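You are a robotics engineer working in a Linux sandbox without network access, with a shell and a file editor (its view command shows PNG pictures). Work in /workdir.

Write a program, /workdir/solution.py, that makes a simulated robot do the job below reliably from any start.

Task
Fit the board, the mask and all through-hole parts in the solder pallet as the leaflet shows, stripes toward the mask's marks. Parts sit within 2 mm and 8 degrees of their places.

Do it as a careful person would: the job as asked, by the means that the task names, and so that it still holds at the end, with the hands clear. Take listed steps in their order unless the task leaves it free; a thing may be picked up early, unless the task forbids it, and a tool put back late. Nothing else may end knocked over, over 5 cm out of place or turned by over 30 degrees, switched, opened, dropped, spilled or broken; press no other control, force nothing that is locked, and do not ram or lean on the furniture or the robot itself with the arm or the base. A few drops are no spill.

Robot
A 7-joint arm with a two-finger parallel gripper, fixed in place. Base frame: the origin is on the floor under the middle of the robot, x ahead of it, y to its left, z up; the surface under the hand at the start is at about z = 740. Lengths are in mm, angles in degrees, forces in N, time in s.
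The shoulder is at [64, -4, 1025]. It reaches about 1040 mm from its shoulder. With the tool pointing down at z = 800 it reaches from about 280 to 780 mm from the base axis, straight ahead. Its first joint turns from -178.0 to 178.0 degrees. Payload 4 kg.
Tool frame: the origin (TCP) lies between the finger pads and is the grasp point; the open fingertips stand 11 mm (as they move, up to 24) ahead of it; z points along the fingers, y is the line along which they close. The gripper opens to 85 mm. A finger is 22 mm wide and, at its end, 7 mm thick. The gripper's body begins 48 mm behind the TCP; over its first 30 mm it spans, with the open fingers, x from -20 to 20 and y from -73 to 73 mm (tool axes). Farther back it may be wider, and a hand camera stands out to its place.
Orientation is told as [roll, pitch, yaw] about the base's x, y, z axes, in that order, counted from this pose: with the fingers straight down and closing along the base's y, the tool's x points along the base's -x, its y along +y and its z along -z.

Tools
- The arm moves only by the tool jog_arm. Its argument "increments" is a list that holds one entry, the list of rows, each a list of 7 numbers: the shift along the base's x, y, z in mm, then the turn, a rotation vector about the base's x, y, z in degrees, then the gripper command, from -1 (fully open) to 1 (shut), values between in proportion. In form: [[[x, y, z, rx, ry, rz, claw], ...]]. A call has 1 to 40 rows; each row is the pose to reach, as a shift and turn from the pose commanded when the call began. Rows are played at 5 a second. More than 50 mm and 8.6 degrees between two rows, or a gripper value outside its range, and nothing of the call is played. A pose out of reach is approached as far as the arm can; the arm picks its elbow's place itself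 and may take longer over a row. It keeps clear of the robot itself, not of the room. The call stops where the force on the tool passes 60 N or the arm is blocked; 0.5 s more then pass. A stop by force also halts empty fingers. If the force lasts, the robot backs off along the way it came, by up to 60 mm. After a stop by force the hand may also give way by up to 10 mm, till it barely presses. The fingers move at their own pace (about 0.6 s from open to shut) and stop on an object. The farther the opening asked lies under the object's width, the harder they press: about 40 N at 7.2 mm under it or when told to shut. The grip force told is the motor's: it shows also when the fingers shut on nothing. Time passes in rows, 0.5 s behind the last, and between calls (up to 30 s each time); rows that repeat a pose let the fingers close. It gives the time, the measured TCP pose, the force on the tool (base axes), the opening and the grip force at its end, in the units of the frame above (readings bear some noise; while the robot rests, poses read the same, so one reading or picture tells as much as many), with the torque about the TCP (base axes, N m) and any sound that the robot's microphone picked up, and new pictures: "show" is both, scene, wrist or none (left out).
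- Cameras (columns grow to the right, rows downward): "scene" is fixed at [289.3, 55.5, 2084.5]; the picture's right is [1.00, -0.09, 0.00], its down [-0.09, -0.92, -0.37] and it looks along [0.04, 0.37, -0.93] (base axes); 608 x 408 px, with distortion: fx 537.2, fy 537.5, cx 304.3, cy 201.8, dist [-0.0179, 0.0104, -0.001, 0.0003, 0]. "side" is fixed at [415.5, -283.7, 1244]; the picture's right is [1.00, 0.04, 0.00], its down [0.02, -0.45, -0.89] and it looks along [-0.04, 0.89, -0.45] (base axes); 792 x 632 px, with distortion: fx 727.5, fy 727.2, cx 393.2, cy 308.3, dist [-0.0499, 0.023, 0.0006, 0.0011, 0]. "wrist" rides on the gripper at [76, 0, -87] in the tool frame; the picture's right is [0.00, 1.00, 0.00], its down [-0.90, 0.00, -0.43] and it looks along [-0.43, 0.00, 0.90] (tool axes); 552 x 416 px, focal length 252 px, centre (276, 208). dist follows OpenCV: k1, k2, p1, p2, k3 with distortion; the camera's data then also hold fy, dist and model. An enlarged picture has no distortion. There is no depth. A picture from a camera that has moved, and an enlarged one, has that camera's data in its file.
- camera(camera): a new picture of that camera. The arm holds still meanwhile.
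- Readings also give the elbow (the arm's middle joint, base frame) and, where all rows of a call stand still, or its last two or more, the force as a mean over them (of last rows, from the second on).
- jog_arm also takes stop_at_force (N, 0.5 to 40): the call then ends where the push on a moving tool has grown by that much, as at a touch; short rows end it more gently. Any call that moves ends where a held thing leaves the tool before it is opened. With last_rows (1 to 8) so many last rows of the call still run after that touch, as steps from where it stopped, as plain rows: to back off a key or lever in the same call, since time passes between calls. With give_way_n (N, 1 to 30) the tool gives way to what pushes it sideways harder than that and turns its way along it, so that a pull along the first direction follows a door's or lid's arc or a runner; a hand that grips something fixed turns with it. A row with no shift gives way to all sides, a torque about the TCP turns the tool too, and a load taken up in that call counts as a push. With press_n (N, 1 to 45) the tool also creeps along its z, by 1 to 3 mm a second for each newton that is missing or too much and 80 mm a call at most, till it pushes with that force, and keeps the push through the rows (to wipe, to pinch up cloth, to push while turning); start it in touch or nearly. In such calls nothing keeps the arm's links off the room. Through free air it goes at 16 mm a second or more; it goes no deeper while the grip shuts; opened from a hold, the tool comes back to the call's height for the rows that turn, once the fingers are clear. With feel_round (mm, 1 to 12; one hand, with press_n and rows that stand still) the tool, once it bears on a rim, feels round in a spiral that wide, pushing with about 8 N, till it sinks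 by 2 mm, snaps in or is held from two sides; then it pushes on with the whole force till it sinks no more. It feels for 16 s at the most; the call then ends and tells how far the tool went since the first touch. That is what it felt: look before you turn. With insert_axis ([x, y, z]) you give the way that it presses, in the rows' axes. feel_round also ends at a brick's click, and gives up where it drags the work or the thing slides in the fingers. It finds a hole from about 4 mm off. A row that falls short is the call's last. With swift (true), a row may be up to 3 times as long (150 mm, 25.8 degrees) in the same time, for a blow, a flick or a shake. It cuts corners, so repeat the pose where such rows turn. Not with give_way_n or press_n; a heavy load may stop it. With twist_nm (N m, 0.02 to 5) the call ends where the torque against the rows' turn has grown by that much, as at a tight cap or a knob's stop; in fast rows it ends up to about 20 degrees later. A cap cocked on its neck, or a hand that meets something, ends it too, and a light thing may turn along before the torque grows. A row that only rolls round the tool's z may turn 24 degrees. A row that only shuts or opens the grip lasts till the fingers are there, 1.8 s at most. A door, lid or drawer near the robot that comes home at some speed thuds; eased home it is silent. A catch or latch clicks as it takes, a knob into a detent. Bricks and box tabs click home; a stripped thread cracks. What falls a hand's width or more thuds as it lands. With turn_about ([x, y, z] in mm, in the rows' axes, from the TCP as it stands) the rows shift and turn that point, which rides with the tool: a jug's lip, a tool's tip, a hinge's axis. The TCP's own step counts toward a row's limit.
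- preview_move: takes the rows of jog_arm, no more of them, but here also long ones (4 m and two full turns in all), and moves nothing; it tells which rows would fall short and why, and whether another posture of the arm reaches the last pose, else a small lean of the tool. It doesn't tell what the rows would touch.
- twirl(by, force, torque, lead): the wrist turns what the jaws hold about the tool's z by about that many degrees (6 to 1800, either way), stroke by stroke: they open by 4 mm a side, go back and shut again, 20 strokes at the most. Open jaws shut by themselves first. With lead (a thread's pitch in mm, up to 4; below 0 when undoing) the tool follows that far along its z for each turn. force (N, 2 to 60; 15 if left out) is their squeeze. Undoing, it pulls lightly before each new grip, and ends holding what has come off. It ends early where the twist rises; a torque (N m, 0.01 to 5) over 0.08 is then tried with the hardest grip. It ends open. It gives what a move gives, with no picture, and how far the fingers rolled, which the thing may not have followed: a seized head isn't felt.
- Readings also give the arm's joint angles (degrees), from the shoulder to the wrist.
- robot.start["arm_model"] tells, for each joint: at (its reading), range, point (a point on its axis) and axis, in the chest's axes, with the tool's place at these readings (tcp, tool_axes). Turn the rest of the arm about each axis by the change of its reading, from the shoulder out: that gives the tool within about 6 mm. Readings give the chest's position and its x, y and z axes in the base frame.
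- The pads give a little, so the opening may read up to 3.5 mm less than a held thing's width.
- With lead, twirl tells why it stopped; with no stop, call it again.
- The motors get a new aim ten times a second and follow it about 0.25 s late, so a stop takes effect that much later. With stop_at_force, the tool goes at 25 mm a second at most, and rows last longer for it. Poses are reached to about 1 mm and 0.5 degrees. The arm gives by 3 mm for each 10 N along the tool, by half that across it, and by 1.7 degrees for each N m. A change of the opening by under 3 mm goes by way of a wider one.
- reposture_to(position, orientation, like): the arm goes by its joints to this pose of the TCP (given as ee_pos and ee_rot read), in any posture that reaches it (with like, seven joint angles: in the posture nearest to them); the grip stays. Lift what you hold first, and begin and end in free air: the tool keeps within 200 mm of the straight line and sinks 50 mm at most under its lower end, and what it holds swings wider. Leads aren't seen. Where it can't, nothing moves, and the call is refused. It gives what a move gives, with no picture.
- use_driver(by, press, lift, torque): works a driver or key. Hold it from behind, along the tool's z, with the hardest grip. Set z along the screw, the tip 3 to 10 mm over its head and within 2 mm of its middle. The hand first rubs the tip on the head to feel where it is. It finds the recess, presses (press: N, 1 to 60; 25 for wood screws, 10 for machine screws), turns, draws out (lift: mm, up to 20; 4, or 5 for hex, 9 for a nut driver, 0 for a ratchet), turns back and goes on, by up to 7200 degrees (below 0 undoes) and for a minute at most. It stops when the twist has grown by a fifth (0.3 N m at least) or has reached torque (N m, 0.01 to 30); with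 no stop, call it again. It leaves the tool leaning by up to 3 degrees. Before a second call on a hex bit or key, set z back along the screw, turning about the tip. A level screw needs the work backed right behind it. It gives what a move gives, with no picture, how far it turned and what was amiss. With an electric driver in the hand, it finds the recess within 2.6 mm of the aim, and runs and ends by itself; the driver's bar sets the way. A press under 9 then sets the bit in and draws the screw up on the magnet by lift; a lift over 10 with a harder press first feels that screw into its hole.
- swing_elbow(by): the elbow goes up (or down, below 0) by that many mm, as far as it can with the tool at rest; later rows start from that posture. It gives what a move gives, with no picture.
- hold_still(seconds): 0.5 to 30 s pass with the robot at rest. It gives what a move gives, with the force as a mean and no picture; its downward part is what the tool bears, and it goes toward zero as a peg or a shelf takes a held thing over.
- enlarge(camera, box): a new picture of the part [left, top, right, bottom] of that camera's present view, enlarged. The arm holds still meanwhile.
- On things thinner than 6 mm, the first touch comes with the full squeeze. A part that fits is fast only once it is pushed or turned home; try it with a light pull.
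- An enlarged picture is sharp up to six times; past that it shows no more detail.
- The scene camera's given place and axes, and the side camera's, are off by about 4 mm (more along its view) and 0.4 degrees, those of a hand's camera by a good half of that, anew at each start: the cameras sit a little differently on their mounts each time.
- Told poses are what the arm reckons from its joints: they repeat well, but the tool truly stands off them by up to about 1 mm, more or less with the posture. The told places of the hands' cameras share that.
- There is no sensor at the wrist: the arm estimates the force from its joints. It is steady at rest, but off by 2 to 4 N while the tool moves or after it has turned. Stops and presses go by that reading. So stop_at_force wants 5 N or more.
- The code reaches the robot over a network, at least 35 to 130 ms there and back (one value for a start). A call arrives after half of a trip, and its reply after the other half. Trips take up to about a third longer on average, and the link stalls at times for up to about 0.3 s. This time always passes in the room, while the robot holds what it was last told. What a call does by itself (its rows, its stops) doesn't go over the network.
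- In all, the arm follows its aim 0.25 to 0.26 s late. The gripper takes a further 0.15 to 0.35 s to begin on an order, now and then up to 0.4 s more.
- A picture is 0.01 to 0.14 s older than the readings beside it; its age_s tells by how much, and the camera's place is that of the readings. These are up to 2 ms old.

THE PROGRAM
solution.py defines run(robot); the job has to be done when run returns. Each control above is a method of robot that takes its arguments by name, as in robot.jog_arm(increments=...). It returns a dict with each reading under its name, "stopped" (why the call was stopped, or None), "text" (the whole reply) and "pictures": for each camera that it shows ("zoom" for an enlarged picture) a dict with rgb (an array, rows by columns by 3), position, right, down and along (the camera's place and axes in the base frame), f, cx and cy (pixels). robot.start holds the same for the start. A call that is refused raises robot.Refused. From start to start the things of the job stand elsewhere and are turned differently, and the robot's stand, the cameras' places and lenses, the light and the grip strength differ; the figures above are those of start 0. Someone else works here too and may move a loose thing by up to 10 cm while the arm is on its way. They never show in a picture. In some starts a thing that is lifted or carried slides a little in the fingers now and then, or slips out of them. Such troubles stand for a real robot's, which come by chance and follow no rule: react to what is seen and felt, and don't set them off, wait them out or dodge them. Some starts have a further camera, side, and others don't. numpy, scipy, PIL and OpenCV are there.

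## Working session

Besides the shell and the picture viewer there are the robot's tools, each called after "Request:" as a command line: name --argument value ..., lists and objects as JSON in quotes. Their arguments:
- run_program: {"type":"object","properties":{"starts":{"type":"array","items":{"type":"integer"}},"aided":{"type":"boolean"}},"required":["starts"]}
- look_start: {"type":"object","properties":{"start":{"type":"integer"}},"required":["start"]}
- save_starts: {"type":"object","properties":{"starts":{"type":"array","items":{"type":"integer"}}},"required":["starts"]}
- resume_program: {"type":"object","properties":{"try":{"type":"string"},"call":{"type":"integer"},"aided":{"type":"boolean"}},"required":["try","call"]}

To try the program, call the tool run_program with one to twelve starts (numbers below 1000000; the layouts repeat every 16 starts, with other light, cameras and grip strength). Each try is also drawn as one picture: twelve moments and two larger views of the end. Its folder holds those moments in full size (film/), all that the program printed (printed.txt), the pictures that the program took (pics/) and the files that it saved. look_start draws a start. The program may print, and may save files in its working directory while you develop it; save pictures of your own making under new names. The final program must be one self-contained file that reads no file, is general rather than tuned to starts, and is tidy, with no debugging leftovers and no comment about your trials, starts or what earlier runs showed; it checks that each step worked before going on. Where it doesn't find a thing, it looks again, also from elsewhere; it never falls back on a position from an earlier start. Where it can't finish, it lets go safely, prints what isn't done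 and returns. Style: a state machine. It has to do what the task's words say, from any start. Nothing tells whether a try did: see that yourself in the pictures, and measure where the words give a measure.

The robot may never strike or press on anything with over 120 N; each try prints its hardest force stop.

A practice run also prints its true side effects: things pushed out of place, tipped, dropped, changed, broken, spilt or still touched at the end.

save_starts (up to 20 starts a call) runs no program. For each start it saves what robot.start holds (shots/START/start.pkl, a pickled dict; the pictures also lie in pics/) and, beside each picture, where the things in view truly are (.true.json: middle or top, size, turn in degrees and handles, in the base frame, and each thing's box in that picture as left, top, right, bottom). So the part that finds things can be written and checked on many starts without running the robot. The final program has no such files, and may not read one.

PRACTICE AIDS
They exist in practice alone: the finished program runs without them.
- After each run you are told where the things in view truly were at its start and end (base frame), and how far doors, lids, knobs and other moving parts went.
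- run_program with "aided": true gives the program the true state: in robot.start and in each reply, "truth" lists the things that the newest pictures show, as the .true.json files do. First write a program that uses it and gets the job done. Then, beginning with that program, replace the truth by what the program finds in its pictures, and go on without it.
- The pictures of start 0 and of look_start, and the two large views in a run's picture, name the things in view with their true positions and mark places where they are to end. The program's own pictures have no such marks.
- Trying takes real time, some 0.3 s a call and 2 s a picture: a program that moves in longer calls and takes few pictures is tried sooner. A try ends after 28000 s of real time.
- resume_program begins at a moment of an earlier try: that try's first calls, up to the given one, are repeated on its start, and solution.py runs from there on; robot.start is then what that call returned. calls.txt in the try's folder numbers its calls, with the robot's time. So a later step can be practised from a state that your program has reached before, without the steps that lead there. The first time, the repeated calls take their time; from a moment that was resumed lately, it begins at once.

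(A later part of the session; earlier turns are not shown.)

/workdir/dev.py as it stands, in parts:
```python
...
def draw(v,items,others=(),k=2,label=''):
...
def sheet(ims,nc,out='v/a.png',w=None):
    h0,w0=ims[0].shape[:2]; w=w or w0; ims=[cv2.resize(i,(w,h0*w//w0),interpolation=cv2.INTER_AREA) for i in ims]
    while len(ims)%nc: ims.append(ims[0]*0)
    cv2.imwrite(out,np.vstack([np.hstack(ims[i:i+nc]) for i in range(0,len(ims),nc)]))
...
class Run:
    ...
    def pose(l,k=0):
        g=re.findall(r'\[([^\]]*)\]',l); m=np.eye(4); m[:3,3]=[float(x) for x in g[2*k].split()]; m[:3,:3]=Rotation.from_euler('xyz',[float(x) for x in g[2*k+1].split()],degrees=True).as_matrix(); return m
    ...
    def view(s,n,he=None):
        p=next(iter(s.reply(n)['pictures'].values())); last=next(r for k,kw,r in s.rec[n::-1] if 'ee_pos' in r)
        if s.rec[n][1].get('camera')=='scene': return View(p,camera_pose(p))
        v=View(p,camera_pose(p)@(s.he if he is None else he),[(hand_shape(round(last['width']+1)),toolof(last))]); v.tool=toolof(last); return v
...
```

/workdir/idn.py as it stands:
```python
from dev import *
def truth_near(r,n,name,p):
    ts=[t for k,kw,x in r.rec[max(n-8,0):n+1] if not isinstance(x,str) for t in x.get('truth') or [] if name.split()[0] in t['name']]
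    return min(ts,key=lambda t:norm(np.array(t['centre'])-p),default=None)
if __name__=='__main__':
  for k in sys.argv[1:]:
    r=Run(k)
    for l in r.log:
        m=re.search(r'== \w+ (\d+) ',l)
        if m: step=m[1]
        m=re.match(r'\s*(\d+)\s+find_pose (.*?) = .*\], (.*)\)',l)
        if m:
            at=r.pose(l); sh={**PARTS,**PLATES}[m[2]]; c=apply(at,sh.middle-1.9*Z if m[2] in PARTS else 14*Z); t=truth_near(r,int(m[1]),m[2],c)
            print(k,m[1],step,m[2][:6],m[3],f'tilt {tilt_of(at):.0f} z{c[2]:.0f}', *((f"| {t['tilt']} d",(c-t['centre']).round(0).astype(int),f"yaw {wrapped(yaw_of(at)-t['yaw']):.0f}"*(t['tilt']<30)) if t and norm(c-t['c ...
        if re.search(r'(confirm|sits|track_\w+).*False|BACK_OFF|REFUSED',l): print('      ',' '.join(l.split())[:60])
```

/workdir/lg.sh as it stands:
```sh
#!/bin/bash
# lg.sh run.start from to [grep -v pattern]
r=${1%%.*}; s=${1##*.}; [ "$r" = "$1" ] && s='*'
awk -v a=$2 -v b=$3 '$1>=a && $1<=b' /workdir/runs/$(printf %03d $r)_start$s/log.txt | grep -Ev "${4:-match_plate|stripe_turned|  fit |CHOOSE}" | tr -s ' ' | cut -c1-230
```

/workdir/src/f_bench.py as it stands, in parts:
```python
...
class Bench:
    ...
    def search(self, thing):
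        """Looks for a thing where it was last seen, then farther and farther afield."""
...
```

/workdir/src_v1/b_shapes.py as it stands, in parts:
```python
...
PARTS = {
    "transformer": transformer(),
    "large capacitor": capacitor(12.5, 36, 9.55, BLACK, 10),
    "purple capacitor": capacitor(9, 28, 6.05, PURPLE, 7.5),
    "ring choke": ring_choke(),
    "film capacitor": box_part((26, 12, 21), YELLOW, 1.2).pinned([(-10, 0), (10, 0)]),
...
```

Request:
run_program --starts '[4,7,13,9,10,1]' --aided true

```text
start 4: the program ran to its end; ended at 5849 s after 2246 calls; force stops 0; side effects: none; picture: runs/015_start4/film.png
truly, at the start (base frame, mm): black solder pallet middle [296.0, 578.0, 751.0], turned -41.0 degrees; green power board middle [44.0, 738.0, 754.0], turned -31.0 degrees; beige placing mask middle [194.0, 859.0, 754.0], turned -45.0 degrees; blue transformer middle [498.0, 467.0, 762.0], turned -32.0 degrees; large black capacitor middle [470.0, 421.0, 765.0], turned -32.0 degrees; large black capacitor middle [516.0, 393.0, 765.0], turned -32.0 degrees; large black capacitor middle [562.0, 365.0, 765.0], turned -32.0 degrees; purple capacitor middle [600.0, 404.0, 761.0], turned -32.0 degrees; purple capacitor middle [636.0, 382.0, 761.0], turned -32.0 degrees; upright ring choke middle [556.0, 432.0, 764.0], turned -32.0 degrees; yellow film capacitor middle [606.0, 338.0, 758.0], turned -32.0 degrees; yellow film capacitor middle [584.0, 302.0, 758.0], turned -32.0 degrees; black power relay middle [448.0, 386.0, 758.0], turned -32.0 degrees; black power relay middle [494.0, 357.0, 758.0], turned -32.0 degrees; black power relay middle [540.0, 329.0, 758.0], turned -32.0 degrees; grey screw terminal middle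 [427.0, 352.0, 757.0], turned -32.0 degrees
truly, at the end (base frame, mm): black solder pallet middle [296.0, 578.0, 751.0], turned -41.0 degrees; green power board middle [296.0, 579.0, 764.0], turned -41.0 degrees; beige placing mask middle [296.0, 578.0, 766.0], turned -41.0 degrees; blue transformer middle [270.0, 666.0, 765.0], turned -41.0 degrees; large black capacitor middle [312.0, 629.0, 768.0], turned -42.0 degrees; large black capacitor middle [346.0, 599.0, 768.0], turned -41.0 degrees; large black capacitor middle [381.0, 568.0, 768.0], turned -41.0 degrees; purple capacitor middle [342.0, 549.0, 764.0], turned -43.0 degrees; purple capacitor middle [368.0, 526.0, 764.0], turned -42.0 degrees; upright ring choke middle [389.0, 449.0, 748.0], turned -22.0 degrees; yellow film capacitor middle [217.0, 615.0, 761.0], turned 138.0 degrees; yellow film capacitor middle [248.0, 588.0, 761.0], turned -41.0 degrees; black power relay middle [280.0, 560.0, 761.0], turned -42.0 degrees; black power relay middle [343.0, 505.0, 761.0], turned -41.0 degrees; black power relay middle [312.0, 532.0, 761.0], turned -41.0 degrees; grey screw terminal middle [225.0, 562.0, 760.0], turned -41.0 degrees
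solution.py:1822: UserWarning: Gimbal lock detected. Setting third angle to zero since it is not possible to uniquely determine all angles.
  if isinstance(r, (tuple, list)): return '(' + ', '.join(_fmt(x) for x in r[:4]) + ')'
Not fitted: ring choke, screw terminal
0 loc DROP loc MOVE ok
1 loc DROP loc MOVE ok
2 DROP loc MOVE ok
3 DROP locat searc asses MOVE ok
4 DROP locat searc asses MOVE relea loc appro grasp carry align carry align inser relea loc 
5 DROP locat searc asses MOVE relea loc MOVE ok
6 DROP locat searc asses MOVE ok
7 DROP loc MOVE coax ok loc MOVE ok
8 appro locat searc asses DROP locat searc locat searc
9 DROP loc MOVE ok loc
10 DROP locat searc asses MOVE ok
11 DROP locat searc asses MOVE ok
12 DROP locat searc asses MOVE ok
13 DROP locat searc asses MOVE ok
14 DROP locat searc asses MOVE relea locat searc asses MOVE ok
15 DROP locat searc locat searc
16 DROP locat searc asses MOVE relea loc MOVE ok loc
calls 2246 t 5849.3 real 7318 cpu 2082

start 7: the program ran to its end; ended at 3938 s after 1687 calls; force stops 0; side effects: none; picture: runs/015_start7/film.png
truly, at the start (base frame, mm): black solder pallet middle [339.0, 627.0, 751.0], turned -55.0 degrees; green power board middle [40.0, 732.0, 754.0], turned -36.0 degrees; beige placing mask middle [170.0, 863.0, 754.0], turned -45.0 degrees; blue transformer middle [554.0, 500.0, 762.0], turned -52.0 degrees; large black capacitor middle [511.0, 467.0, 765.0], turned -52.0 degrees; large black capacitor middle [544.0, 424.0, 765.0], turned -52.0 degrees; large black capacitor middle [577.0, 382.0, 765.0], turned -52.0 degrees; purple capacitor middle [627.0, 405.0, 761.0], turned -52.0 degrees; purple capacitor middle [652.0, 372.0, 761.0], turned -52.0 degrees; upright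 ring choke middle [595.0, 446.0, 764.0], turned -52.0 degrees; yellow film capacitor middle [608.0, 340.0, 758.0], turned -52.0 degrees; yellow film capacitor middle [575.0, 315.0, 758.0], turned -52.0 degrees; black power relay middle [478.0, 442.0, 758.0], turned -52.0 degrees; black power relay middle [511.0, 399.0, 758.0], turned -52.0 degrees; black power relay middle [543.0, 356.0, 758.0], turned -52.0 degrees; grey screw terminal middle [446.0, 417.0, 757.0], turned -52.0 degrees
truly, at the end (base frame, mm): black solder pallet middle [340.0, 627.0, 751.0], turned -55.0 degrees; green power board middle [339.0, 627.0, 764.0], turned -55.0 degrees; beige placing mask middle [339.0, 627.0, 766.0], turned -55.0 degrees; blue transformer middle [475.0, 677.0, 757.0], turned -27.0 degrees; large black capacitor middle [366.0, 673.0, 768.0], turned -56.0 degrees; large black capacitor middle [392.0, 635.0, 768.0], turned -55.0 degrees; large black capacitor middle [419.0, 598.0, 768.0], turned -55.0 degrees; purple capacitor middle [377.0, 587.0, 764.0], turned -54.0 degrees; purple capacitor middle [397.0, 560.0, 764.0], turned -55.0 degrees; upright ring choke middle [597.0, 447.0, 757.0], turned 38.0 degrees; yellow film capacitor middle [270.0, 681.0, 761.0], turned -55.0 degrees; yellow film capacitor middle [295.0, 647.0, 761.0], turned 126.0 degrees; black power relay middle [319.0, 613.0, 761.0], turned -54.0 degrees; black power relay middle [367.0, 544.0, 761.0], turned -54.0 degrees; black power relay middle [343.0, 578.0, 761.0], turned -55.0 degrees; grey screw terminal middle [267.0, 627.0, 760.0], turned -55.0 degrees
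solution.py:1822: UserWarning: Gimbal lock detected. Setting third angle to zero since it is not possible to uniquely determine all angles.
  if isinstance(r, (tuple, list)): return '(' + ', '.join(_fmt(x) for x in r[:4]) + ')'
REFUSED 1648 it found no way there; nothing moved
REFUSED 1651 it found no way there; nothing moved
REFUSED 1654 it found no way there; nothing moved
REFUSED 1657 it found no way there; nothing moved
REFUSED 1660 it found no way there; nothing moved
REFUSED 1663 it found no way there; nothing moved
REFUSED 1666 it found no way there; nothing moved
REFUSED 1669 it found no way there; nothing moved
REFUSED 1672 it found no way there; nothing moved
REFUSED 1675 it found no way there; nothing moved
REFUSED 1678 it found no way there; nothing moved
REFUSED 1681 it found no way there; nothing moved
REFUSED 1684 it found no way there; nothing moved
REFUSED 1687 it found no way there; nothing moved
Not fitted: transformer, ring choke, screw terminal
0 loc DROP loc appro loc appro loc appro loc appro loc MOVE ok
1 loc DROP loc MOVE ok
2 DROP locat searc asses appro loc appro loc appro loc appro loc appro
3 DROP locat searc asses MOVE relea loc MOVE relea loc MOVE coax ok
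4 DROP loc MOVE ok
5 DROP locat searc asses MOVE ok
6 DROP locat searc asses MOVE relea loc MOVE ok
7 DROP loc MOVE relea loc MOVE relea loc MOVE ok
8 DROP locat searc asses MOVE relea loc MOVE relea loc MOVE relea loc MOVE relea loc MOVE re
9 DROP locat searc asses MOVE relea loc MOVE ok
10 DROP loc MOVE relea loc MOVE ok
11 DROP loc MOVE coax ok
12 DROP locat searc asses MOVE relea loc MOVE ok
13 DROP locat searc asses MOVE relea loc MOVE ok
14 DROP locat searc asses MOVE relea loc MOVE ok
15 DROP locat searc asses MOVE relea loc MOVE coax relea loc MOVE ok
16 DROP locat searc back_ back_ back_ back_ back_ back_ back_ back_ back_ back_ back_ back_ b
calls 1687 t 3937.7 real 4959 cpu 1189

start 13: the program ran to its end; ended at 5901 s after 2302 calls; force stops 0; side effects: none; picture: runs/015_start13/film.png
truly, at the start (base frame, mm): black solder pallet middle [345.0, 638.0, 751.0], turned -54.0 degrees; green power board middle [35.0, 722.0, 754.0], turned -44.0 degrees; beige placing mask middle [168.0, 853.0, 754.0], turned -47.0 degrees; blue transformer middle [573.0, 526.0, 762.0], turned -56.0 degrees; large black capacitor middle [529.0, 496.0, 765.0], turned -56.0 degrees; large black capacitor middle [559.0, 451.0, 765.0], turned -56.0 degrees; large black capacitor middle [589.0, 407.0, 765.0], turned -56.0 degrees; purple capacitor middle [641.0, 427.0, 761.0], turned -56.0 degrees; purple capacitor middle [664.0, 392.0, 761.0], turned -56.0 degrees; upright ring choke middle [611.0, 470.0, 764.0], turned -56.0 degrees; yellow film capacitor middle [618.0, 364.0, 758.0], turned -56.0 degrees; yellow film capacitor middle [584.0, 340.0, 758.0], turned -56.0 degrees; black power relay middle [494.0, 472.0, 758.0], turned -56.0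 degrees; black power relay middle [524.0, 428.0, 758.0], turned -56.0 degrees; black power relay middle [554.0, 383.0, 758.0], turned -56.0 degrees; grey screw terminal middle [461.0, 450.0, 757.0], turned -56.0 degrees
truly, at the end (base frame, mm): black solder pallet middle [345.0, 638.0, 751.0], turned -54.0 degrees; green power board middle [345.0, 638.0, 764.0], turned -54.0 degrees; beige placing mask middle [345.0, 638.0, 766.0], turned -53.0 degrees; blue transformer middle [337.0, 730.0, 765.0], turned -53.0 degrees; large black capacitor middle [370.0, 685.0, 768.0], turned -54.0 degrees; large black capacitor middle [397.0, 648.0, 768.0], turned -51.0 degrees; large black capacitor middle [425.0, 610.0, 768.0], turned -48.0 degrees; purple capacitor middle [383.0, 600.0, 764.0], turned -55.0 degrees; purple capacitor middle [403.0, 572.0, 764.0], turned -54.0 degrees; upright ring choke middle [304.0, 707.0, 767.0], turned -54.0 degrees; yellow film capacitor middle [275.0, 691.0, 761.0], turned -54.0 degrees; yellow film capacitor middle [300.0, 657.0, 761.0], turned -53.0 degrees; black power relay middle [325.0, 624.0, 761.0], turned -53.0 degrees; black power relay middle [375.0, 556.0, 761.0], turned -54.0 degrees; black power relay middle [350.0, 590.0, 761.0], turned -53.0 degrees; grey screw terminal middle [272.0, 637.0, 760.0], turned -54.0 degrees
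solution.py:1822: UserWarning: Gimbal lock detected. Setting third angle to zero since it is not possible to uniquely determine all angles.
  if isinstance(r, (tuple, list)): return '(' + ', '.join(_fmt(x) for x in r[:4]) + ')'
REFUSED 2053 it found no way there; nothing moved
REFUSED 2056 it found no way there; nothing moved
REFUSED 2269 it found no way there; nothing moved
REFUSED 2272 it found no way there; nothing moved
REFUSED 2275 it found no way there; nothing moved
REFUSED 2278 it found no way there; nothing moved
REFUSED 2281 it found no way there; nothing moved
REFUSED 2284 it found no way there; nothing moved
REFUSED 2287 it found no way there; nothing moved
REFUSED 2290 it found no way there; nothing moved
REFUSED 2293 it found no way there; nothing moved
REFUSED 2296 it found no way there; nothing moved
REFUSED 2299 it found no way there; nothing moved
REFUSED 2302 it found no way there; nothing moved
Not fitted: ring choke, screw terminal, screw terminal
0 loc DROP loc MOVE ok
1 loc DROP loc MOVE ok
2 DROP loc MOVE relea loc MOVE ok loc
3 DROP loc MOVE ok
4 DROP locat searc asses MOVE relea loc MOVE ok
5 DROP loc MOVE coax relea loc MOVE ok
6 DROP locat searc asses MOVE relea loc MOVE relea loc MOVE ok
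7 DROP locat searc asses DROP loc MOVE relea loc MOVE ok
8 DROP loc MOVE ok locat searc back_ back_ locat searc locat searc back_ back_ back_ back_ b
9 DROP loc appro loc MOVE relea loc MOVE relea loc MOVE ok
10 DROP loc MOVE ok
11 DROP locat searc asses MOVE ok
12 DROP locat searc asses MOVE ok
13 DROP locat searc asses MOVE ok
14 DROP locat searc asses MOVE relea loc MOVE relea loc MOVE ok
15 DROP locat searc locat searc
16 DROP locat searc asses MOVE relea loc appro grasp carry align carry align inser relea loc 
calls 2302 t 5901.3 real 7160 cpu 2004

start 9: the program ran to its end; ended at 2804 s after 1241 calls; force stops 0; side effects: none; picture: runs/015_start9/film.png
truly, at the start (base frame, mm): black solder pallet middle [369.0, 636.0, 751.0], turned -49.0 degrees; green power board middle [49.0, 762.0, 754.0], turned -46.0 degrees; beige placing mask middle [192.0, 871.0, 754.0], turned -41.0 degrees; blue transformer middle [485.0, 466.0, 762.0], turned -41.0 degrees; large black capacitor middle [449.0, 425.0, 765.0], turned -41.0 degrees; large black capacitor middle [490.0, 389.0, 765.0], turned -41.0 degrees; large black capacitor middle [531.0, 354.0, 765.0], turned -41.0 degrees; purple capacitor middle [576.0, 387.0, 761.0], turned -41.0 degrees; purple capacitor middle [607.0, 360.0, 761.0], turned -41.0 degrees; upright ring choke middle [536.0, 421.0, 764.0], turned -41.0 degrees; yellow film capacitor middle [570.0, 320.0, 758.0], turned -41.0 degrees; yellow film capacitor middle [543.0, 288.0, 758.0], turned -41.0 degrees; black power relay middle [422.0, 393.0, 758.0], turned -41.0 degrees; black power relay middle [463.0, 358.0, 758.0], turned -41.0 degrees; black power relay middle [504.0, 322.0, 758.0], turned -41.0 degrees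; grey screw terminal middle [396.0, 363.0, 757.0], turned -41.0 degrees
truly, at the end (base frame, mm): black solder pallet middle [370.0, 636.0, 751.0], turned -49.0 degrees; green power board middle [370.0, 637.0, 764.0], turned -49.0 degrees; beige placing mask middle [370.0, 636.0, 766.0], turned -49.0 degrees; blue transformer middle [354.0, 727.0, 765.0], turned -49.0 degrees; large black capacitor middle [391.0, 685.0, 768.0], turned -48.0 degrees; large black capacitor middle [422.0, 650.0, 768.0], turned 131.0 degrees; large black capacitor middle [452.0, 615.0, 768.0], turned -47.0 degrees; purple capacitor middle [411.0, 601.0, 764.0], turned -48.0 degrees; purple capacitor middle [434.0, 575.0, 764.0], turned -48.0 degrees; upright ring choke middle [480.0, 469.0, 764.0], turned -15.0 degrees; yellow film capacitor middle [296.0, 683.0, 761.0], turned -49.0 degrees; yellow film capacitor middle [323.0, 652.0, 761.0], turned 131.0 degrees; black power relay middle [480.0, 470.0, 786.0], turned -111.0 degrees; black power relay middle [462.0, 359.0, 758.0], turned -42.0 degrees; black power relay middle [502.0, 324.0, 758.0], turned -42.0 degrees; grey screw terminal middle [395.0, 365.0, 757.0], turned -42.0 degrees
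solution.py:1822: UserWarning: Gimbal lock detected. Setting third angle to zero since it is not possible to uniquely determine all angles.
  if isinstance(r, (tuple, list)): return '(' + ', '.join(_fmt(x) for x in r[:4]) + ')'
Not fitted: large capacitor, ring choke, relay, relay, relay, screw terminal, screw terminal, screw terminal
0 loc DROP loc MOVE ok
1 loc DROP loc MOVE ok
2 DROP locat searc asses MOVE ok
3 DROP locat searc asses MOVE relea loc MOVE ok
4 DROP locat searc asses MOVE relea loc appro grasp carry align carry align inser relea loc 
5 DROP locat searc asses MOVE relea loc MOVE ok
6 DROP locat searc asses MOVE coax relea loc MOVE ok
7 DROP loc MOVE ok
8 DROP loc MOVE relea loc MOVE relea loc MOVE coax relea loc MOVE coax carry align inser coa
9 DROP locat searc asses MOVE ok
10 DROP locat searc asses MOVE relea loc MOVE relea loc MOVE ok
11 DROP locat searc asses MOVE coax carry align inser coax carry align inser coax carry align
calls 1241 t 2804.2 real 3653 cpu 850

start 10: the program ran to its end; ended at 520 s after 254 calls; force stops 0; side effects: none; picture: runs/015_start10/film.png
truly, at the start (base frame, mm): black solder pallet middle [295.0, 595.0, 751.0], turned -45.0 degrees; green power board middle [42.0, 719.0, 754.0], turned -48.0 degrees; beige placing mask middle [170.0, 863.0, 754.0], turned -45.0 degrees; blue transformer middle [466.0, 424.0, 762.0], turned -28.0 degrees; large black capacitor middle [440.0, 376.0, 765.0], turned -28.0 degrees; large black capacitor middle [488.0, 351.0, 765.0], turned -28.0 degrees; large black capacitor middle [536.0, 326.0, 765.0], turned -28.0 degrees; purple capacitor middle [572.0, 368.0, 761.0], turned -28.0 degrees; purple capacitor middle [609.0, 348.0, 761.0], turned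 -28.0 degrees; upright ring choke middle [526.0, 392.0, 764.0], turned -28.0 degrees; yellow film capacitor middle [582.0, 301.0, 758.0], turned -28.0 degrees; yellow film capacitor middle [562.0, 264.0, 758.0], turned -28.0 degrees; black power relay middle [421.0, 339.0, 758.0], turned -28.0 degrees; black power relay middle [468.0, 314.0, 758.0], turned -28.0 degrees; black power relay middle [516.0, 289.0, 758.0], turned -28.0 degrees; grey screw terminal middle [402.0, 304.0, 757.0], turned -28.0 degrees
truly, at the end (base frame, mm): black solder pallet middle [295.0, 595.0, 751.0], turned -45.0 degrees; green power board middle [295.0, 595.0, 764.0], turned -45.0 degrees; beige placing mask middle [295.0, 595.0, 766.0], turned -45.0 degrees; blue transformer middle [437.0, 504.0, 757.0], turned -31.0 degrees; large black capacitor middle [440.0, 376.0, 765.0], turned -28.0 degrees; large black capacitor middle [488.0, 351.0, 765.0], turned -28.0 degrees; large black capacitor middle [536.0, 326.0, 765.0], turned -28.0 degrees; purple capacitor middle [572.0, 368.0, 761.0], turned -28.0 degrees; purple capacitor middle [609.0, 348.0, 761.0], turned -28.0 degrees; upright ring choke middle [526.0, 392.0, 764.0], turned -28.0 degrees; yellow film capacitor middle [582.0, 301.0, 758.0], turned -28.0 degrees; yellow film capacitor middle [562.0, 264.0, 758.0], turned -28.0 degrees; black power relay middle [421.0, 339.0, 758.0], turned -28.0 degrees; black power relay middle [468.0, 314.0, 758.0], turned -28.0 degrees; black power relay middle [516.0, 289.0, 758.0], turned -28.0 degrees; grey screw terminal middle [402.0, 304.0, 757.0], turned -28.0 degrees
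REFUSED 215 it found no way there; nothing moved
REFUSED 218 it found no way there; nothing moved
REFUSED 221 it found no way there; nothing moved
REFUSED 224 it found no way there; nothing moved
REFUSED 227 it found no way there; nothing moved
REFUSED 230 it found no way there; nothing moved
REFUSED 233 it found no way there; nothing moved
REFUSED 236 it found no way there; nothing moved
REFUSED 239 it found no way there; nothing moved
REFUSED 242 it found no way there; nothing moved
REFUSED 245 it found no way there; nothing moved
REFUSED 248 it found no way there; nothing moved
REFUSED 251 it found no way there; nothing moved
REFUSED 254 it found no way there; nothing moved
Not fitted: transformer, large capacitor, large capacitor, large capacitor, purple capacitor, purple capacitor, ring choke, film capacitor, film capacitor, relay, relay, relay, screw terminal, screw terminal, screw terminal
0 loc DROP loc MOVE ok
1 loc DROP loc MOVE ok
2 DROP locat searc back_ back_ back_ back_ back_ back_ back_ back_ back_ back_ back_ back_ b
calls 254 t 519.7 real 665 cpu 154

start 1: the program ran to its end; ended at 139 s after 75 calls; force stops 0; side effects: none; picture: runs/015_start1/film.png
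truly, at the start (base frame, mm): black solder pallet middle [357.0, 650.0, 751.0], turned -50.0 degrees; green power board middle [33.0, 735.0, 754.0], turned -43.0 degrees; beige placing mask middle [167.0, 874.0, 754.0], turned -40.0 degrees; blue transformer middle [572.0, 454.0, 762.0], turned -69.0 degrees; large black capacitor middle [521.0, 435.0, 765.0], turned -69.0 degrees; large black capacitor middle [541.0, 384.0, 765.0], turned -69.0 degrees; large black capacitor middle [560.0, 334.0, 765.0], turned -69.0 degrees; purple capacitor middle [615.0, 342.0, 761.0], turned -69.0 degrees; purple capacitor middle [630.0, 303.0, 761.0], turned -69.0 degrees; upright ring choke middle [596.0, 391.0, 764.0], turned -69.0 degrees; yellow film capacitor middle [579.0, 285.0, 758.0], turned -69.0 degrees; yellow film capacitor middle [540.0, 270.0, 758.0], turned -69.0 degrees; black power relay middle [482.0, 420.0, 758.0], turned -69.0 degrees; black power relay middle [501.0, 369.0, 758.0], turned -69.0 degrees; black power relay middle [521.0, 319.0, 758.0], turned -69.0 degrees; grey screw terminal middle [445.0, 405.0, 757.0], turned -69.0 degrees
truly, at the end (base frame, mm): black solder pallet middle [357.0, 650.0, 751.0], turned -50.0 degrees; green power board middle [357.0, 650.0, 764.0], turned -50.0 degrees; beige placing mask middle [349.0, 658.0, 790.0], turned -48.0 degrees; blue transformer middle [572.0, 454.0, 762.0], turned -69.0 degrees; large black capacitor middle [521.0, 435.0, 765.0], turned -69.0 degrees; large black capacitor middle [541.0, 384.0, 765.0], turned -69.0 degrees; large black capacitor middle [560.0, 334.0, 765.0], turned -69.0 degrees; purple capacitor middle [615.0, 342.0, 761.0], turned -69.0 degrees; purple capacitor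 middle [630.0, 303.0, 761.0], turned -69.0 degrees; upright ring choke middle [596.0, 391.0, 764.0], turned -69.0 degrees; yellow film capacitor middle [579.0, 285.0, 758.0], turned -69.0 degrees; yellow film capacitor middle [540.0, 270.0, 758.0], turned -69.0 degrees; black power relay middle [482.0, 420.0, 758.0], turned -69.0 degrees; black power relay middle [501.0, 369.0, 758.0], turned -69.0 degrees; black power relay middle [521.0, 319.0, 758.0], turned -69.0 degrees; grey screw terminal middle [445.0, 405.0, 757.0], turned -69.0 degrees
Not fitted: mask, transformer, large capacitor, large capacitor, large capacitor, purple capacitor, purple capacitor, ring choke, film capacitor, film capacitor, relay, relay, relay, screw terminal, screw terminal, screw terminal
0 loc DROP loc MOVE ok
1 loc DROP loc appro loc appro loc appro loc appro loc appro retir repor
calls 75 t 139.0 real 190 cpu 20
```

```bash
cd /workdir && ./lg.sh 15.10 200 222; cat dev.py; cat sh.py
```

```text
200 jog 10 [-69.5 7.1 -0.1 -17.4 -26.2 -4.2 -1. ] -> [323.2, 478.5, 827.8] [33.1, 18.9, -118.4] F [1.1, 0.1, 0.0] w 85.3 j7 -6 t 453.3 
202 jog 3 [ 0. 0. 0. 0. -0. -0. -1.] -> [323.1, 478.6, 827.8] [33.0, 18.9, -118.4] F [0.7, -0.4, -0.2] w 85.3 j7 -6 t 454.5 
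203 jog 8 [-19.3 -35. 100. 0. -0. -0. -1. ] -> [303.8, 443.1, 927.6] [33.0, 18.9, -118.4] F [1.7, 0.1, -1.3] w 85.3 j7 -6 t 456.6 
204 rep 1 [0 0 0 0 0 0 0] -> [262.7, 368.3, 1025.4] [0.2, -0.1, -119.0] F [-0.2, -1.3, -0.4] w 85.3 j7 -1 t 460.5 
205 jog 12 [ 126.6 123.2 -172.3 -8.3 5.3 -4.8 -1. ] -> [389.0, 491.4, 852.4] [-0.1, -9.8, -123.8] F [-0.6, -3.0, 0.4] w 85.3 j7 0 t 463.4 
207 jog 12 [ 13.3 -66.4 -25.1 42.5 10.1 -2.8 -1. ] -> [402.1, 424.9, 827.6] [-33.6, 19.1, -129.4] F [-0.8, -1.9, 1.4] w 85.3 j7 46 t 466.4 
209 jog 11 [-40.6 25.3 0.2 -18. -25.8 -5.6 -1. ] -> [361.7, 450.0, 827.8] [0.1, 20.2, -123.8] F [0.5, -0.7, 0.1] w 85.3 j7 12 t 469.2 
210 find_pose transformer = ([426.82 511.93 779.62] [156.39 -26.55 -43.83], 0.29, 0.27) 11.5s
210 identify transformer = False 11.6s
211 jog 16 [-336.2 151. 86.6 -10.8 -29.6 19.7 -1. ] -> [25.2, 600.8, 914.3] [32.9, 18.8, -92.4] F [2.2, -0.3, -1.3] w 85.3 j7 -17 t 485.2 
213 jog 3 [ 0. 0. 0. 0. 0. 0. -1.] -> [25.2, 600.8, 914.4] [32.9, 18.8, -92.4] F [1.7, -0.2, -1.7] w 85.3 j7 -17 t 486.4 
214 jog 8 [ 2.3 -39.9 100. 0. 0. 0. -1. ] -> [28.5, 561.3, 1014.7] [33.4, 18.7, -92.2] F [-0.9, 0.2, -0.9] w 85.3 j7 -14 t 488.5 
215 REFUSED reposture_to it found no way there; nothing moved
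215 == BACK_OFF 2 transformer t 488.5
216 jog 3 [ 0. 0. 0. 0. 0. 0. -1.] -> [28.5, 561.3, 1014.5] [33.4, 18.7, -92.2] F [0.0, 0.2, -1.9] w 85.3 j7 -14 t 489.7 
217 jog 8 [ 2.2 -39.9 100. 0. 0. 0. -1. ] -> [30.4, 521.0, 1114.0] [33.4, 18.7, -92.2] F [0.8, 0.7, -1.7] w 85.3 j7 -12 t 491.8 
218 REFUSED reposture_to it found no way there; nothing moved
218 == BACK_OFF 2 transformer t 491.8
219 jog 3 [ 0. 0. 0. 0. 0. 0. -1.] -> [30.3, 521.0, 1113.8] [33.4, 18.7, -92.2] F [0.6, 0.8, -1.3] w 85.3 j7 -12 t 493.0 
220 jog 8 [ 2.3 -39.9 100. 0. 0. 0. -1. ] -> [32.2, 481.6, 1214.5] [33.3, 18.7, -92.2] F [0.5, 0.2, -1.6] w 85.3 j7 -8 t 495.1 
221 REFUSED reposture_to it found no way there; nothing moved
221 == BACK_OFF 2 transformer t 495.1
222 jog 3 [ 0. 0. 0. 0. 0. 0. -1.] -> [32.1, 481.6, 1214.4] [33.4, 18.7, -92.2] F [0.1, -0.4, -1.8] w 85.3 j7 -8 t 496.3 
import glob,pickle,json,sys,time
exec(''.join(open(f).read() for f in sorted(glob.glob('/workdir/src/[a-y]_*.py'))))
np.set_printoptions(suppress=True,linewidth=200,precision=2)
def L(n,d='runs/004_start0'): return pickle.load(open(f'{d}/{n}.pkl','rb'))
HE0=pose([1.75,-1.24,3.61],[.35,.05,0])
def toolof(p): 
    m=np.eye(4); m[:3,:3]=Rotation.from_euler('xyz',p['ee_rot'],degrees=True).as_matrix(); m[:3,3]=p['ee_pos']; return m@DOWN
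def V(n,d='runs/004_start0',he=HE0):
    p=L(n,d); v=View(p,camera_pose(p)@he,[(hand_shape(p['width']),toolof(p))]); v.tool=toolof(p); return v
def draw(v,items,others=(),k=2,label=''):
    im=cv2.resize(np.clip(np.exp(v.tone)-30,0,255).astype(np.uint8)[:,:,::-1],None,fx=k,fy=k,interpolation=cv2.INTER_CUBIC)
    for shape,at in items:
        P,n,w=v.contour(shape,at,others)
        if not len(P): continue
        px=v.project(apply(at,P)); sc=v.scale(at[:3,3]); o,s=v.nearest_edges(px,n,.7*sc)
        for q,oo,ss in zip(px,o,s): cv2.circle(im,tuple((((q+.5)*k-.5)*8).astype(int).tolist()),9,(0,255,0) if ss>0 and abs(oo)<.4*sc else (0,0,255),-1,cv2.LINE_AA,3)
    cv2.putText(im,label,(3,14),0,.5,(255,0,255),1)
    return im
def sheet(ims,nc,out='v/a.png',w=None):
    h0,w0=ims[0].shape[:2]; w=w or w0; ims=[cv2.resize(i,(w,h0*w//w0),interpolation=cv2.INTER_AREA) for i in ims]
    while len(ims)%nc: ims.append(ims[0]*0)
    cv2.imwrite(out,np.vstack([np.hstack(ims[i:i+nc]) for i in range(0,len(ims),nc)]))
def S(m): return f'{m[:3,3]} {Rotation.from_matrix(m[:3,:3]).as_euler("xyz",degrees=True)}'

import os,re
from PIL import Image
class Run:
    def __init__(s,d):
        a=str(d).split('.'); s.d=glob.glob(f'/workdir/runs/{int(a[0]):03d}_start'+(a[1] if a[1:] else '*'))[0]; s.rec=pickle.load(open(s.d+'/rec.pkl','rb')); s.log=open(s.d+'/log.txt').read().split('\n')
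        s.he=np.eye(4); files=sorted([f for f in glob.glob(s.d+'/pics/*.png') if not os.path.basename(f).startswith('000_')],key=lambda f:int(os.path.basename(f).split('_')[0])); calls=[n for n,(k,kw,r) in enumerate(s.rec) if n and not isinstance(r,str) and r['pictures']]; assert len(files)==len(calls),(len(files),len(calls)); s.files=dict(zip(calls,files))
        for l in s.log:
            if 'mount_error' in l: last=s.pose(l)
            if 'calibrate = True' in l: s.he=s.he@last
    @staticmethod
    def pose(l,k=0):
        g=re.findall(r'\[([^\]]*)\]',l); m=np.eye(4); m[:3,3]=[float(x) for x in g[2*k].split()]; m[:3,:3]=Rotation.from_euler('xyz',[float(x) for x in g[2*k+1].split()],degrees=True).as_matrix(); return m
    def reply(s,n):
        r=s.rec[n][2]
        if isinstance(r,str): return r
        r=dict(r); r['pictures']={c:dict(p,rgb=np.array(Image.open(s.files[n] if n else f'{s.d}/pics/000_{c}.png').convert('RGB'))) for c,p in r['pictures'].items()}; return r
    def view(s,n,he=None):
        p=next(iter(s.reply(n)['pictures'].values())); last=next(r for k,kw,r in s.rec[n::-1] if 'ee_pos' in r)
        if s.rec[n][1].get('camera')=='scene': return View(p,camera_pose(p))
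        v=View(p,camera_pose(p)@(s.he if he is None else he),[(hand_shape(round(last['width']+1)),toolof(last))]); v.tool=toolof(last); return v
    def fits(s,n):
        out=[]
        for l in s.log:
            m=re.match(r'\s*(\d+)\s+fit (.*?) = ',l)
            if m and int(m[1])==n: out.append(({**PARTS,**PLATES}[m[2]],s.pose(l)))
        return out
from dev import *
# sh.py ncols width run:n[:fitindex] ...
ims=[];R={}
for a in sys.argv[3:]:
    p=[int(x) if i else x for i,x in enumerate(a.split(':'))]; r=R.setdefault(p[0],None) or Run(p[0]); R[p[0]]=r
    im=draw(r.view(p[1]),[r.fits(p[1])[i] for i in p[2:]],label=a); ims.append(cv2.resize(im,(1104,832)))
sheet(ims,int(sys.argv[1]),w=int(sys.argv[2]))
```

```bash
cd /workdir && cat > jn.py <<'E'
from dev import *
r=Run(sys.argv[1])
for n in range(int(sys.argv[2]),int(sys.argv[3])+1):
    k,kw,x=r.rec[n]
    if isinstance(x,str): print(n,k,x); continue
    if k in('jog_arm','reposture_to','swing_elbow'): print(n,k[:3],np.round(x['ee_pos']).astype(int),np.round(x['ee_rot']).astype(int),np.round(x['joint angles']).astype(int),np.round(x['elbow']).astype(int),x['stopped'] or '')
E
python3 jn.py 15.10 190 218; python3 jn.py 15.7 1630 1650; python3 jn.py 15.13 2040 2062; python3 -c "
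from dev import *
r=Run('15.10'); print(r.rec[0][2]['arm_model'])"
```

```text
190 jog [390 433 828] [   0   20 -127] [ 57  36   7 106 -13  18  12] [ 197  204 1366] 
192 jog [354 500 828] [  33   19 -120] [106  56  48  92  -2  36 -20] [ -27  341 1255] 
194 jog [421 512 853] [   0  -10 -125] [ 61  63  22  40 -18  90   8] [ 246  325 1216] 
196 jog [432 445 828] [ -33   19 -131] [ 29  48  -4  90 -49  48  60] [ 336  147 1306] 
198 jog [392 472 827] [   0   20 -125] [ 68  40  20 100 -33  25  29] [ 168  246 1348] 
200 jog [323 478 828] [  33   19 -118] [115  59  59  98 -19  34  -6] [ -86  333 1238] 
202 jog [323 479 828] [  33   19 -118] [115  59  59  98 -19  34  -6] [ -86  333 1238] 
203 jog [304 443 928] [  33   19 -118] [123  47  68 102 -12  42  -6] [-103  267 1306] 
204 rep [ 263  368 1025] [   0    0 -119] [60 17 -2 90  1 73 -1] [ 126  102 1428] 
205 jog [389 491 852] [   0  -10 -124] [56 56  0 54  0 80  0] [ 258  286 1262] 
207 jog [402 425 828] [ -34   19 -129] [ 12  50 -31  96 -26  35  46] [ 375   59 1297] 
209 jog [362 450 828] [   0   20 -124] [ 61  35   7 107 -13  18  12] [ 184  210 1368] 
211 jog [ 25 601 914] [ 33  19 -92] [139  54  55  78  -6  54 -17] [-191  233 1269] 
213 jog [ 25 601 914] [ 33  19 -92] [139  54  55  78  -6  54 -17] [-191  233 1269] 
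214 jog [  28  561 1015] [ 33  19 -92] [144  43  60  79  -1  63 -14] [-173  179 1327] 
215 reposture_to it found no way there; nothing moved
216 jog [  28  561 1014] [ 33  19 -92] [144  44  60  79  -1  63 -14] [-173  179 1326] 
217 jog [  30  521 1114] [ 33  19 -92] [150  34  65  75   4  74 -12] [-144  130 1369] 
218 reposture_to it found no way there; nothing moved
1631 jog [286 522 844] [   0   20 -113] [ 78  37  18 101 -26  26  23] [ 118  247 1361] 
1633 jog [387 550 830] [  33   19 -119] [102  62  53  78 -12  43 -11] [  -9  369 1215] 
1635 jog [387 550 830] [  33   19 -119] [102  62  53  78 -12  43 -11] [  -9  369 1215] 
1636 jog [368 515 930] [  33   19 -119] [107  51  57  84  -7  48  -9] [ -28  316 1288] 
1637 rep [ 275  361 1026] [   0    0 -121] [58 16 -1 91  0 73  0] [ 127   99 1428] 
1638 jog [444 546 864] [   0    0 -125] [55 59  1 43 -1 78  0] [ 271  293 1241] 
1640 jog [466 495 830] [ -33   19 -130] [ 21  56 -26  76 -23  45  36] [ 388  118 1261] 
1642 jog [422 515 837] [   0   25 -125] [ 58  41   5  94 -10  20   9] [ 211  232 1341] 
1644 jog [-41 582 915] [ 33  19 -86] [145  51  52  81  -1  53 -20] [-207  197 1283] 
1646 jog [-41 582 915] [ 33  19 -86] [145  51  52  81  -1  53 -20] [-207  197 1284] 
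1647 jog [ -34  542 1015] [ 33  19 -86] [151  41  57  82   3  62 -18] [-179  143 1340] 
1648 reposture_to it found no way there; nothing moved
1649 jog [ -34  542 1014] [ 33  19 -86] [151  41  57  82   3  62 -18] [-179  143 1340] 
1650 jog [ -27  503 1115] [ 33  19 -86] [156  31  60  77  10  74 -16] [-138   98 1383] 
2041 jog [118 835 873] [ 38  38 -88] [112  73  42  40   9  47 -33] [ -85  376 1146] 
2043 jog [225 821 918] [   0   35 -102] [81 58  6 47 -8 41  4] [ 123  350 1250] 
2045 jog [324 781 859] [ -40   42 -117] [ 43  72 -37  51 -24  36  48] [ 355  269 1157] 
2047 jog [221 806 904] [   0   40 -101] [ 82  54   8  62 -12  26   8] [ 112  335 1274] 
2049 jog [ 79 415 915] [  33   19 -103] [153  40  60 112   6  44 -34] [-179  129 1346] 
2051 jog [ 79 415 915] [  33   19 -103] [153  40  60 112   6  44 -34] [-179  129 1346] 
2052 jog [  78  375 1015] [  33   19 -103] [168  26  72 110  15  59 -35] [-125   51 1399] 
2053 reposture_to it found no way there; nothing moved
2054 jog [  78  375 1015] [  33   19 -103] [168  26  72 110  15  59 -35] [-125   51 1399] 
2055 jog [  76  335 1115] [  33   19 -104] [161  70 140 102 -38  93  41] [-309  146 1167] 
2056 reposture_to it found no way there; nothing moved
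2057 jog [  76  335 1115] [  33   19 -104] [161  70 140 102 -38  93  41] [-309  146 1166] 
2058 jog [  73  299 1205] [  33   19 -104] [163  61 147  91 -30 100  42] [-288  123 1228] 
2059 rep [  79  420 1025] [  0   0 -93] [86 17 -1 91  0 73  0] [  73  120 1428] 
2060 jog [235 656 835] [  33   19 -103] [100  58  19  68  28  51 -36] [   6  352 1249] 
2062 jog [287 661 865] [   0    5 -109] [69 60 -6 42  5 73 -2] [ 195  338 1236] 
{'at': [74.06, 18.7, -4.94, 81.18, 1.57, 80.26, 100.92], 'range': [[-175.0, 175.0], [-126.0, 126.0], [-175.0, 175.0], [2.0, 145.0], [-175.0, 175.0], [-117.0, 117.0], [-175.0, 175.0]], 'point': [[60.0, 0.0, -128.4], [65.2, -1.5, 0.0], [89.8, 61.6, 199.3], [102.1, 127.8, 398.7], [135.0, 330.6, 363.4], [154.7, 433.1, 345.3], [154.4, 433.0, 177.9]], 'axis': [[0.0, 0.0, 1.0], [-0.9616, 0.2746, 0.0], [-0.0881, -0.3084, -0.9472], [-0.9804, 0.1951, 0.0276], [-0.1877, -0.9673, 0.1704], [-0.9817, 0.1906, 0.0005], [0.0008, 0.0011, 1.0]], 'slides': [False, False, False, False, False, False, False], 'tcp': [154.3, 432.8, 35.8], 'tool_axes': [[-1.0, 0.0012, 0.0008], [0.0012, 1.0, -0.0011], [-0.0008, -0.0011, -1.0]]}
```

```bash
cd /workdir && python3 idn.py 15.1; ./lg.sh 15.1 45 60 | cut -c1-200; python3 idn.py 15.4 | grep -E "ring|screw" | head -30
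```

```text
 45 jog 11 [ 0. 0. -17. 0. 0. -0. 1.] 18 -> [336.5, 675.3, 781.9] [0.2, 25.0, -139.5] F [-1.1, 0.7, 2.7] w 30.0 j7 -22 t 85.1 
 45 height_left = 0.17 
 45 == RELEASE 0 board t 85.1
 46 jog 3 [ 0.2 -0. 2.2 0.2 -0.1 0. 1. ] -> [336.5, 675.3, 781.9] [0.3, 25.0, -139.5] F [0.3, 0.8, 0.4] w 30.0 j7 -22 t 86.3 
 47 jog 4 [0. 0. 0. 0. 0. 0. 0.2] -> [336.5, 675.3, 781.8] [0.3, 25.0, -139.5] F [-0.2, 1.2, -0.6] w 34.4 j7 -22 t 87.9 
 48 jog 8 [ 0. 0. 40.9 -0. 0. -0. 0.2] -> [336.7, 675.7, 823.2] [0.3, 25.0, -139.5] F [-1.0, 0.9, -1.5] w 34.4 j7 -21 t 90.0 
 48 == VERIFY 0 board t 90.0
 49 jog 7 [-22.7 -87.1 42.7 2. 10.6 1.9 -1. ] -> [314.2, 588.4, 865.9] [-8.6, 17.9, -140.9] F [-0.4, 1.0, -2.3] w 85.2 j7 -9 t 92.0 
 51 track_pallet = True 
 51 == LOCATE 1 mask t 92.0
 52 jog 13 [-179.2 209.7 -5.8 5.7 1.8 10.2 -1. ] -> [134.2, 797.7, 859.7] [-14.1, 20.7, -132.6] F [1.1, 1.0, -2.2] w 85.2 j7 -25 t 95.5 
 53 locate_plate mask = True 1.0s
 53 == ASSESS 1 mask t 95.5
 53 == APPROACH 1 mask t 95.5
 53 choose_grip mask = (Grip [12. -5.96 34.64] [ 0. 40. -90.] 30 42, Berth 0.00 [357.72 651.4 751.32] [ 0. 0. -49.52]) 4.6s
 54 jog 8 [ 37.2 65.1 -38. 6.3 -22. -4.3 0. ] -> [172.1, 862.7, 821.7] [0.2, 40.0, -129.3] F [-0.3, 1.2, -1.6] w 42.4 j7 -42 t 103.4 
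 55 confirm mask = True 
 55 == GRASP 1 mask t 103.4
 56 jog 12 [ 0.4 -0.4 -47.2 -0. 0. -0. 0. ] 14 -> [172.2, 862.5, 774.7] [0.2, 40.0, -129.3] F [-0.1, 0.3, 0.1] w 42.4 j7 -44 t 106.5 
 57 confirm mask = True 
 58 jog 4 [ 0. 0. 0. 0. -0. -0. 1.] -> [172.3, 862.5, 774.9] [0.1, 40.0, -129.4] F [-1.3, 1.0, 0.2] w 30.0 j7 -44 t 108.7 
 58 == CARRY 1 mask t 108.7
 59 jog 5 [ 0. 0. 8. 0. -0. -0. 1.] -> [171.9, 862.4, 782.6] [0.2, 40.0, -129.3] F [0.3, -0.8, -2.6] w 30.0 j7 -44 t 110.3 
 60 jog 20 [ 188.6 -224.3 48.6 0.1 -0.1 -9.9 0.1] -> [360.8, 638.4, 831.3] [0.0, 40.1, -139.4] F [-0.5, 0.6, -0.7] w 40.4 j7 -27 t 114.8 
 60 DROPPED 16 22
 60 == AFTER_SLIP 1 mask t 114.8
       500 confirm ring choke = False
15.4 510 8 ring c 0, 0.00 tilt 54 z767
15.4 529 8 ring c 0.70, 1.04 tilt 103 z747 | 101 d [-1  0 -1] 
15.4 545 8 ring c 0, 0.00 tilt 101 z782
15.4 564 8 ring c 0.32, 0.45 tilt 127 z750 | 101 d [-2 -3  2] 
15.4 575 8 ring c 0.37, 0.10 tilt 155 z758
15.4 583 8 ring c 0.26, -0.10 tilt 142 z754
15.4 602 8 ring c 0.35, 0.61 tilt 136 z755 | 101 d [-2 -3  7] 
15.4 621 8 ring c 0.28, 0.51 tilt 121 z751 | 101 d [-1 -1  3] 
15.4 629 8 ring c 0, -0.23 tilt 0 z755
15.4 678 8 ring c 0.60, 0.01 tilt 67 z768
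15.4 697 8 ring c 0.36, 0.62 tilt 136 z754 | 101 d [-2 -3  6] 
15.4 708 8 ring c 0.27, 0.11 tilt 161 z759
15.4 716 8 ring c 0.31, -0.03 tilt 135 z753
15.4 735 8 ring c 0.35, 0.61 tilt 136 z754 | 101 d [-2 -3  6] 
15.4 754 8 ring c 0.30, 0.51 tilt 121 z752 | 101 d [-1 -2  4] 
15.4 762 8 ring c 0, -0.23 tilt 0 z755
15.4 1440 14 screw  0.33, -0.01 tilt 98 z757
15.4 1459 14 screw  0.28, -0.05 tilt 66 z757
15.4 1467 14 screw  0.23, 0.03 tilt 105 z768
15.4 1478 14 screw  0.25, 0.02 tilt 149 z775
15.4 1497 14 screw  0.29, -0.13 tilt 110 z760
15.4 1508 14 screw  0.28, 0.10 tilt 146 z774
15.4 1519 14 screw  0.29, 0.23 tilt 111 z759 | 180 d [-14  32   7] 
15.4 1535 14 screw  0.85, 1.00 tilt 180 z752 | 180 d [0 0 0] 
15.4 1560 14 screw  0.33, 0.59 tilt 93 z756 | 90 d [-5 -3 -4] 
15.4 1579 14 screw  0.89, 1.20 tilt 90 z760 | 90 d [-1  0  0] 
15.4 1618 15 screw  0.29, -0.46 tilt 88 z749
15.4 1634 15 screw  0.35, 0.69 tilt 79 z757
15.4 1645 15 screw  0.37, 0.25 tilt 96 z752
```

```bash
cd /workdir && cat t14.py; cat t11.py; ./lg.sh 15.4 556 564 "jog|match_plate|stripe_turned|  fit |CHOOSE"; python3 - <<'E'
from dev import *
r=Run('15.4')
print([n for n in r.files if 555<n<=564],[n for n in r.files if 1626<n<=1634])
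E
```

```text
from t11 import *
from idn import truth_near
from multiprocessing import Pool
def one(a):
    k,n=a.split(':'); n=int(n); r=Run(k)
    for l in r.log:
        m=re.search(r'== \w+ (\d+) ',l)
        if m: step=int(m[1])
        if re.match(rf'\s*{n}\s+find_pose',l): old=r.pose(l); break
    b,t=world(r,n,step); calls=[c for c in r.files if n-8<c<=n][-4:]; views=[r.view(c) for c in calls]
    ds=[v.camera[:3,:3]@unit(np.r_[(v.limits/2-v.centre)/v.focal,1]) for v in views]; A=[np.eye(3)-np.outer(d,d) for d in ds]
    place=np.linalg.solve(sum(A),sum(a@v.eye for a,v in zip(A,views))) if t.is_part else old[:3,3]+(20,-20,-15)
    t0=time.time(); at,sh,me=find_pose(views,t.shape,place,b.besides(t),[])
    c=apply(at,t.shape.middle-1.9*Z if t.is_part else 14*Z); tr=truth_near(r,n,t.name,c)
    print(a,t.name[:6],f'{sh:.2f} {me:.2f} tilt {tilt_of(at):.0f}',*((f"| {tr['tilt']}",(c-tr['centre']).round().astype(int)) if tr and norm(c-tr['centre'])<40 else ()),f'old {apart(at,old)[1]:.0f} {time.time()-t0:.0f}s',flush=True)
    return cv2.resize(draw(views[1],[(t.shape,at)],b.besides(t),label=a)[116:716,252:852],(300,300),interpolation=cv2.INTER_AREA)
if __name__=='__main__': sheet(Pool(2).map(one,sys.argv[1:],1),6)
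from dev import *
def world(r,n,lost):
    """Bench state at call n from the log."""
    b=Bench(None); steps=[b.board,b.mask,*b.parts]; cur=None; last={}
    tr={t['name']:t for t in r.rec[0][2]['truth']}
    for k,kw,x in r.rec[1:30]:
        for t in x.get('truth') or []: tr.setdefault(t['name'],t)
    for l in r.log:
        m=re.match(r'\s*(\d+)',l)
        if not m or int(m[1])>n: break
        m=re.search(r'  fit (pallet|tray|mask|board) = ',l)
        if m: last[m[1]]=r.pose(l)
        m=re.search(r'locate_plate (\w+) = True',l)
        if m: b.note(getattr(b,m[1]),last[m[1]])
        if 'mount_error' in l: b.note(b.pallet,r.pose(l,1))
        m=re.search(r'== (\w+) (\d+) ',l)
        if m:
            t=steps[int(m[2])]
            if m[1]=='CARRY': t.in_tray=False
            if m[1]=='VERIFY': t.fitted=True; t.at=b.pallet.at@t.seat
        if 'track_pallet' in l and 'True' in l and b.mask.fitted and 'mask' in last and apart(last['mask'],b.mask.at)[0]<5: b.note(b.mask,last['mask'])
    if b.mask.at is None: t=tr['beige placing mask']; b.mask.at=pose([*t['centre'][:2],740],t['yaw']*Z)
    return b,steps[lost]
def show(c):
    m=c.maps[norm(c.colours-c.main).argmin()] if hasattr(c,"main") else c.maps.max(0); im=np.dstack([np.clip(-m*2,0,1),0*m+.0,np.clip(m*2,0,1)])*255
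    return cv2.resize(im.astype(np.uint8),(1104,832),interpolation=cv2.INTER_NEAREST)
if __name__=='__main__':
  ims=[]
  for k,calls,lost,around in (('11.6',[147,149,152],6,(498,450,750)),('12.8',[167,169,171,173],6,(374,581,760)),('11.2',[45,47,50],0,(230,640,760))):
    r=Run(k); b,t=world(r,calls[0],lost); others=b.besides(t); views=[r.view(n) for n in calls]; around=np.array(around,float)
    t0=time.time(); clues=[Clues(v,t.shape,around,others) for v in views]; print(time.time()-t0)
    P=lattice(spread(250,4),spread(250,4),[8,16,24,32,42])+(*around[:2],740)
    sc=np.mean([c.near(P) for c in clues],0); c0=P[sc.argmax()]
    for i in range(4): j=sc.argmax(); print(P[j],sc[j]); sc[norm((P-P[j])[:,:2])<norm(t.shape.size)*.6]=-9
    t0=time.time(); at,sh,cl=find_pose(views,t.shape,c0,others); print(k,apply(at,t.shape.middle),yaw_of(at),tilt_of(at),sh,cl,time.time()-t0)
    ims+=[draw(views[0],[(t.shape,at)],others),show(clues[0]),show(clues[1])]
  sheet(ims,3,w=552)
564 find_pose ring choke = ([389.69 452.22 759.21] [126.72 0.08 -22.26], 0.32, 0.45) 18.6s
564 identify ring choke = False 18.7s
[556, 558, 560, 562, 564] [1628, 1630, 1632, 1634]
```

```bash
cd /workdir && python3 - <<'E'
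from dev import *
ims=[]
for k,ns in (('15.4',[558,560,562,564]),('15.4',[1628,1630,1632,1634])):
    r=Run(k); l=next(l for l in r.log if re.match(rf'\s*{ns[-1]}\s+find_pose',l)); sh=PARTS[re.search(r'find_pose (.*?) =',l)[1]]
    for n in ns: ims.append(draw(r.view(n),[(sh,r.pose(l))],label=str(n))[116:716,202:902])
sheet(ims,4,w=330)
E
python3 idn.py 15.13 | grep -E " (15|8) (ring|screw)|sits" | head -16
```

```text
15.13 562 8 ring c 0.86, 1.04 tilt 1 z768 | 0 d [-1  0  0] yaw -0
15.13 1068 15 screw  0.40, 0.58 tilt 126 z758
15.13 1087 15 screw  0.48, 0.55 tilt 136 z755
15.13 1098 15 screw  0.25, -0.08 tilt 146 z768
15.13 1109 15 screw  0.24, -0.18 tilt 137 z758
15.13 1128 15 screw  0.43, 0.49 tilt 137 z754
15.13 1138 15 screw  0.60, -0.15 tilt 95 z751
15.13 1157 15 screw  0.41, 0.63 tilt 78 z756
15.13 1168 15 screw  0.47, -0.02 tilt 164 z759 | 0 d [ -9 -35  -1] yaw -8
15.13 1176 15 screw  0.34, -0.15 tilt 159 z752
15.13 1195 15 screw  0.39, 0.43 tilt 138 z756
15.13 1206 15 screw  0.45, 0.62 tilt 118 z757
15.13 1217 15 screw  0.24, -0.24 tilt 178 z754
15.13 1234 15 screw  0.42, 0.54 tilt 123 z758
15.13 1245 15 screw  0.48, 0.57 tilt 135 z754
15.13 1253 15 screw  0.38, -0.29 tilt 109 z743
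```

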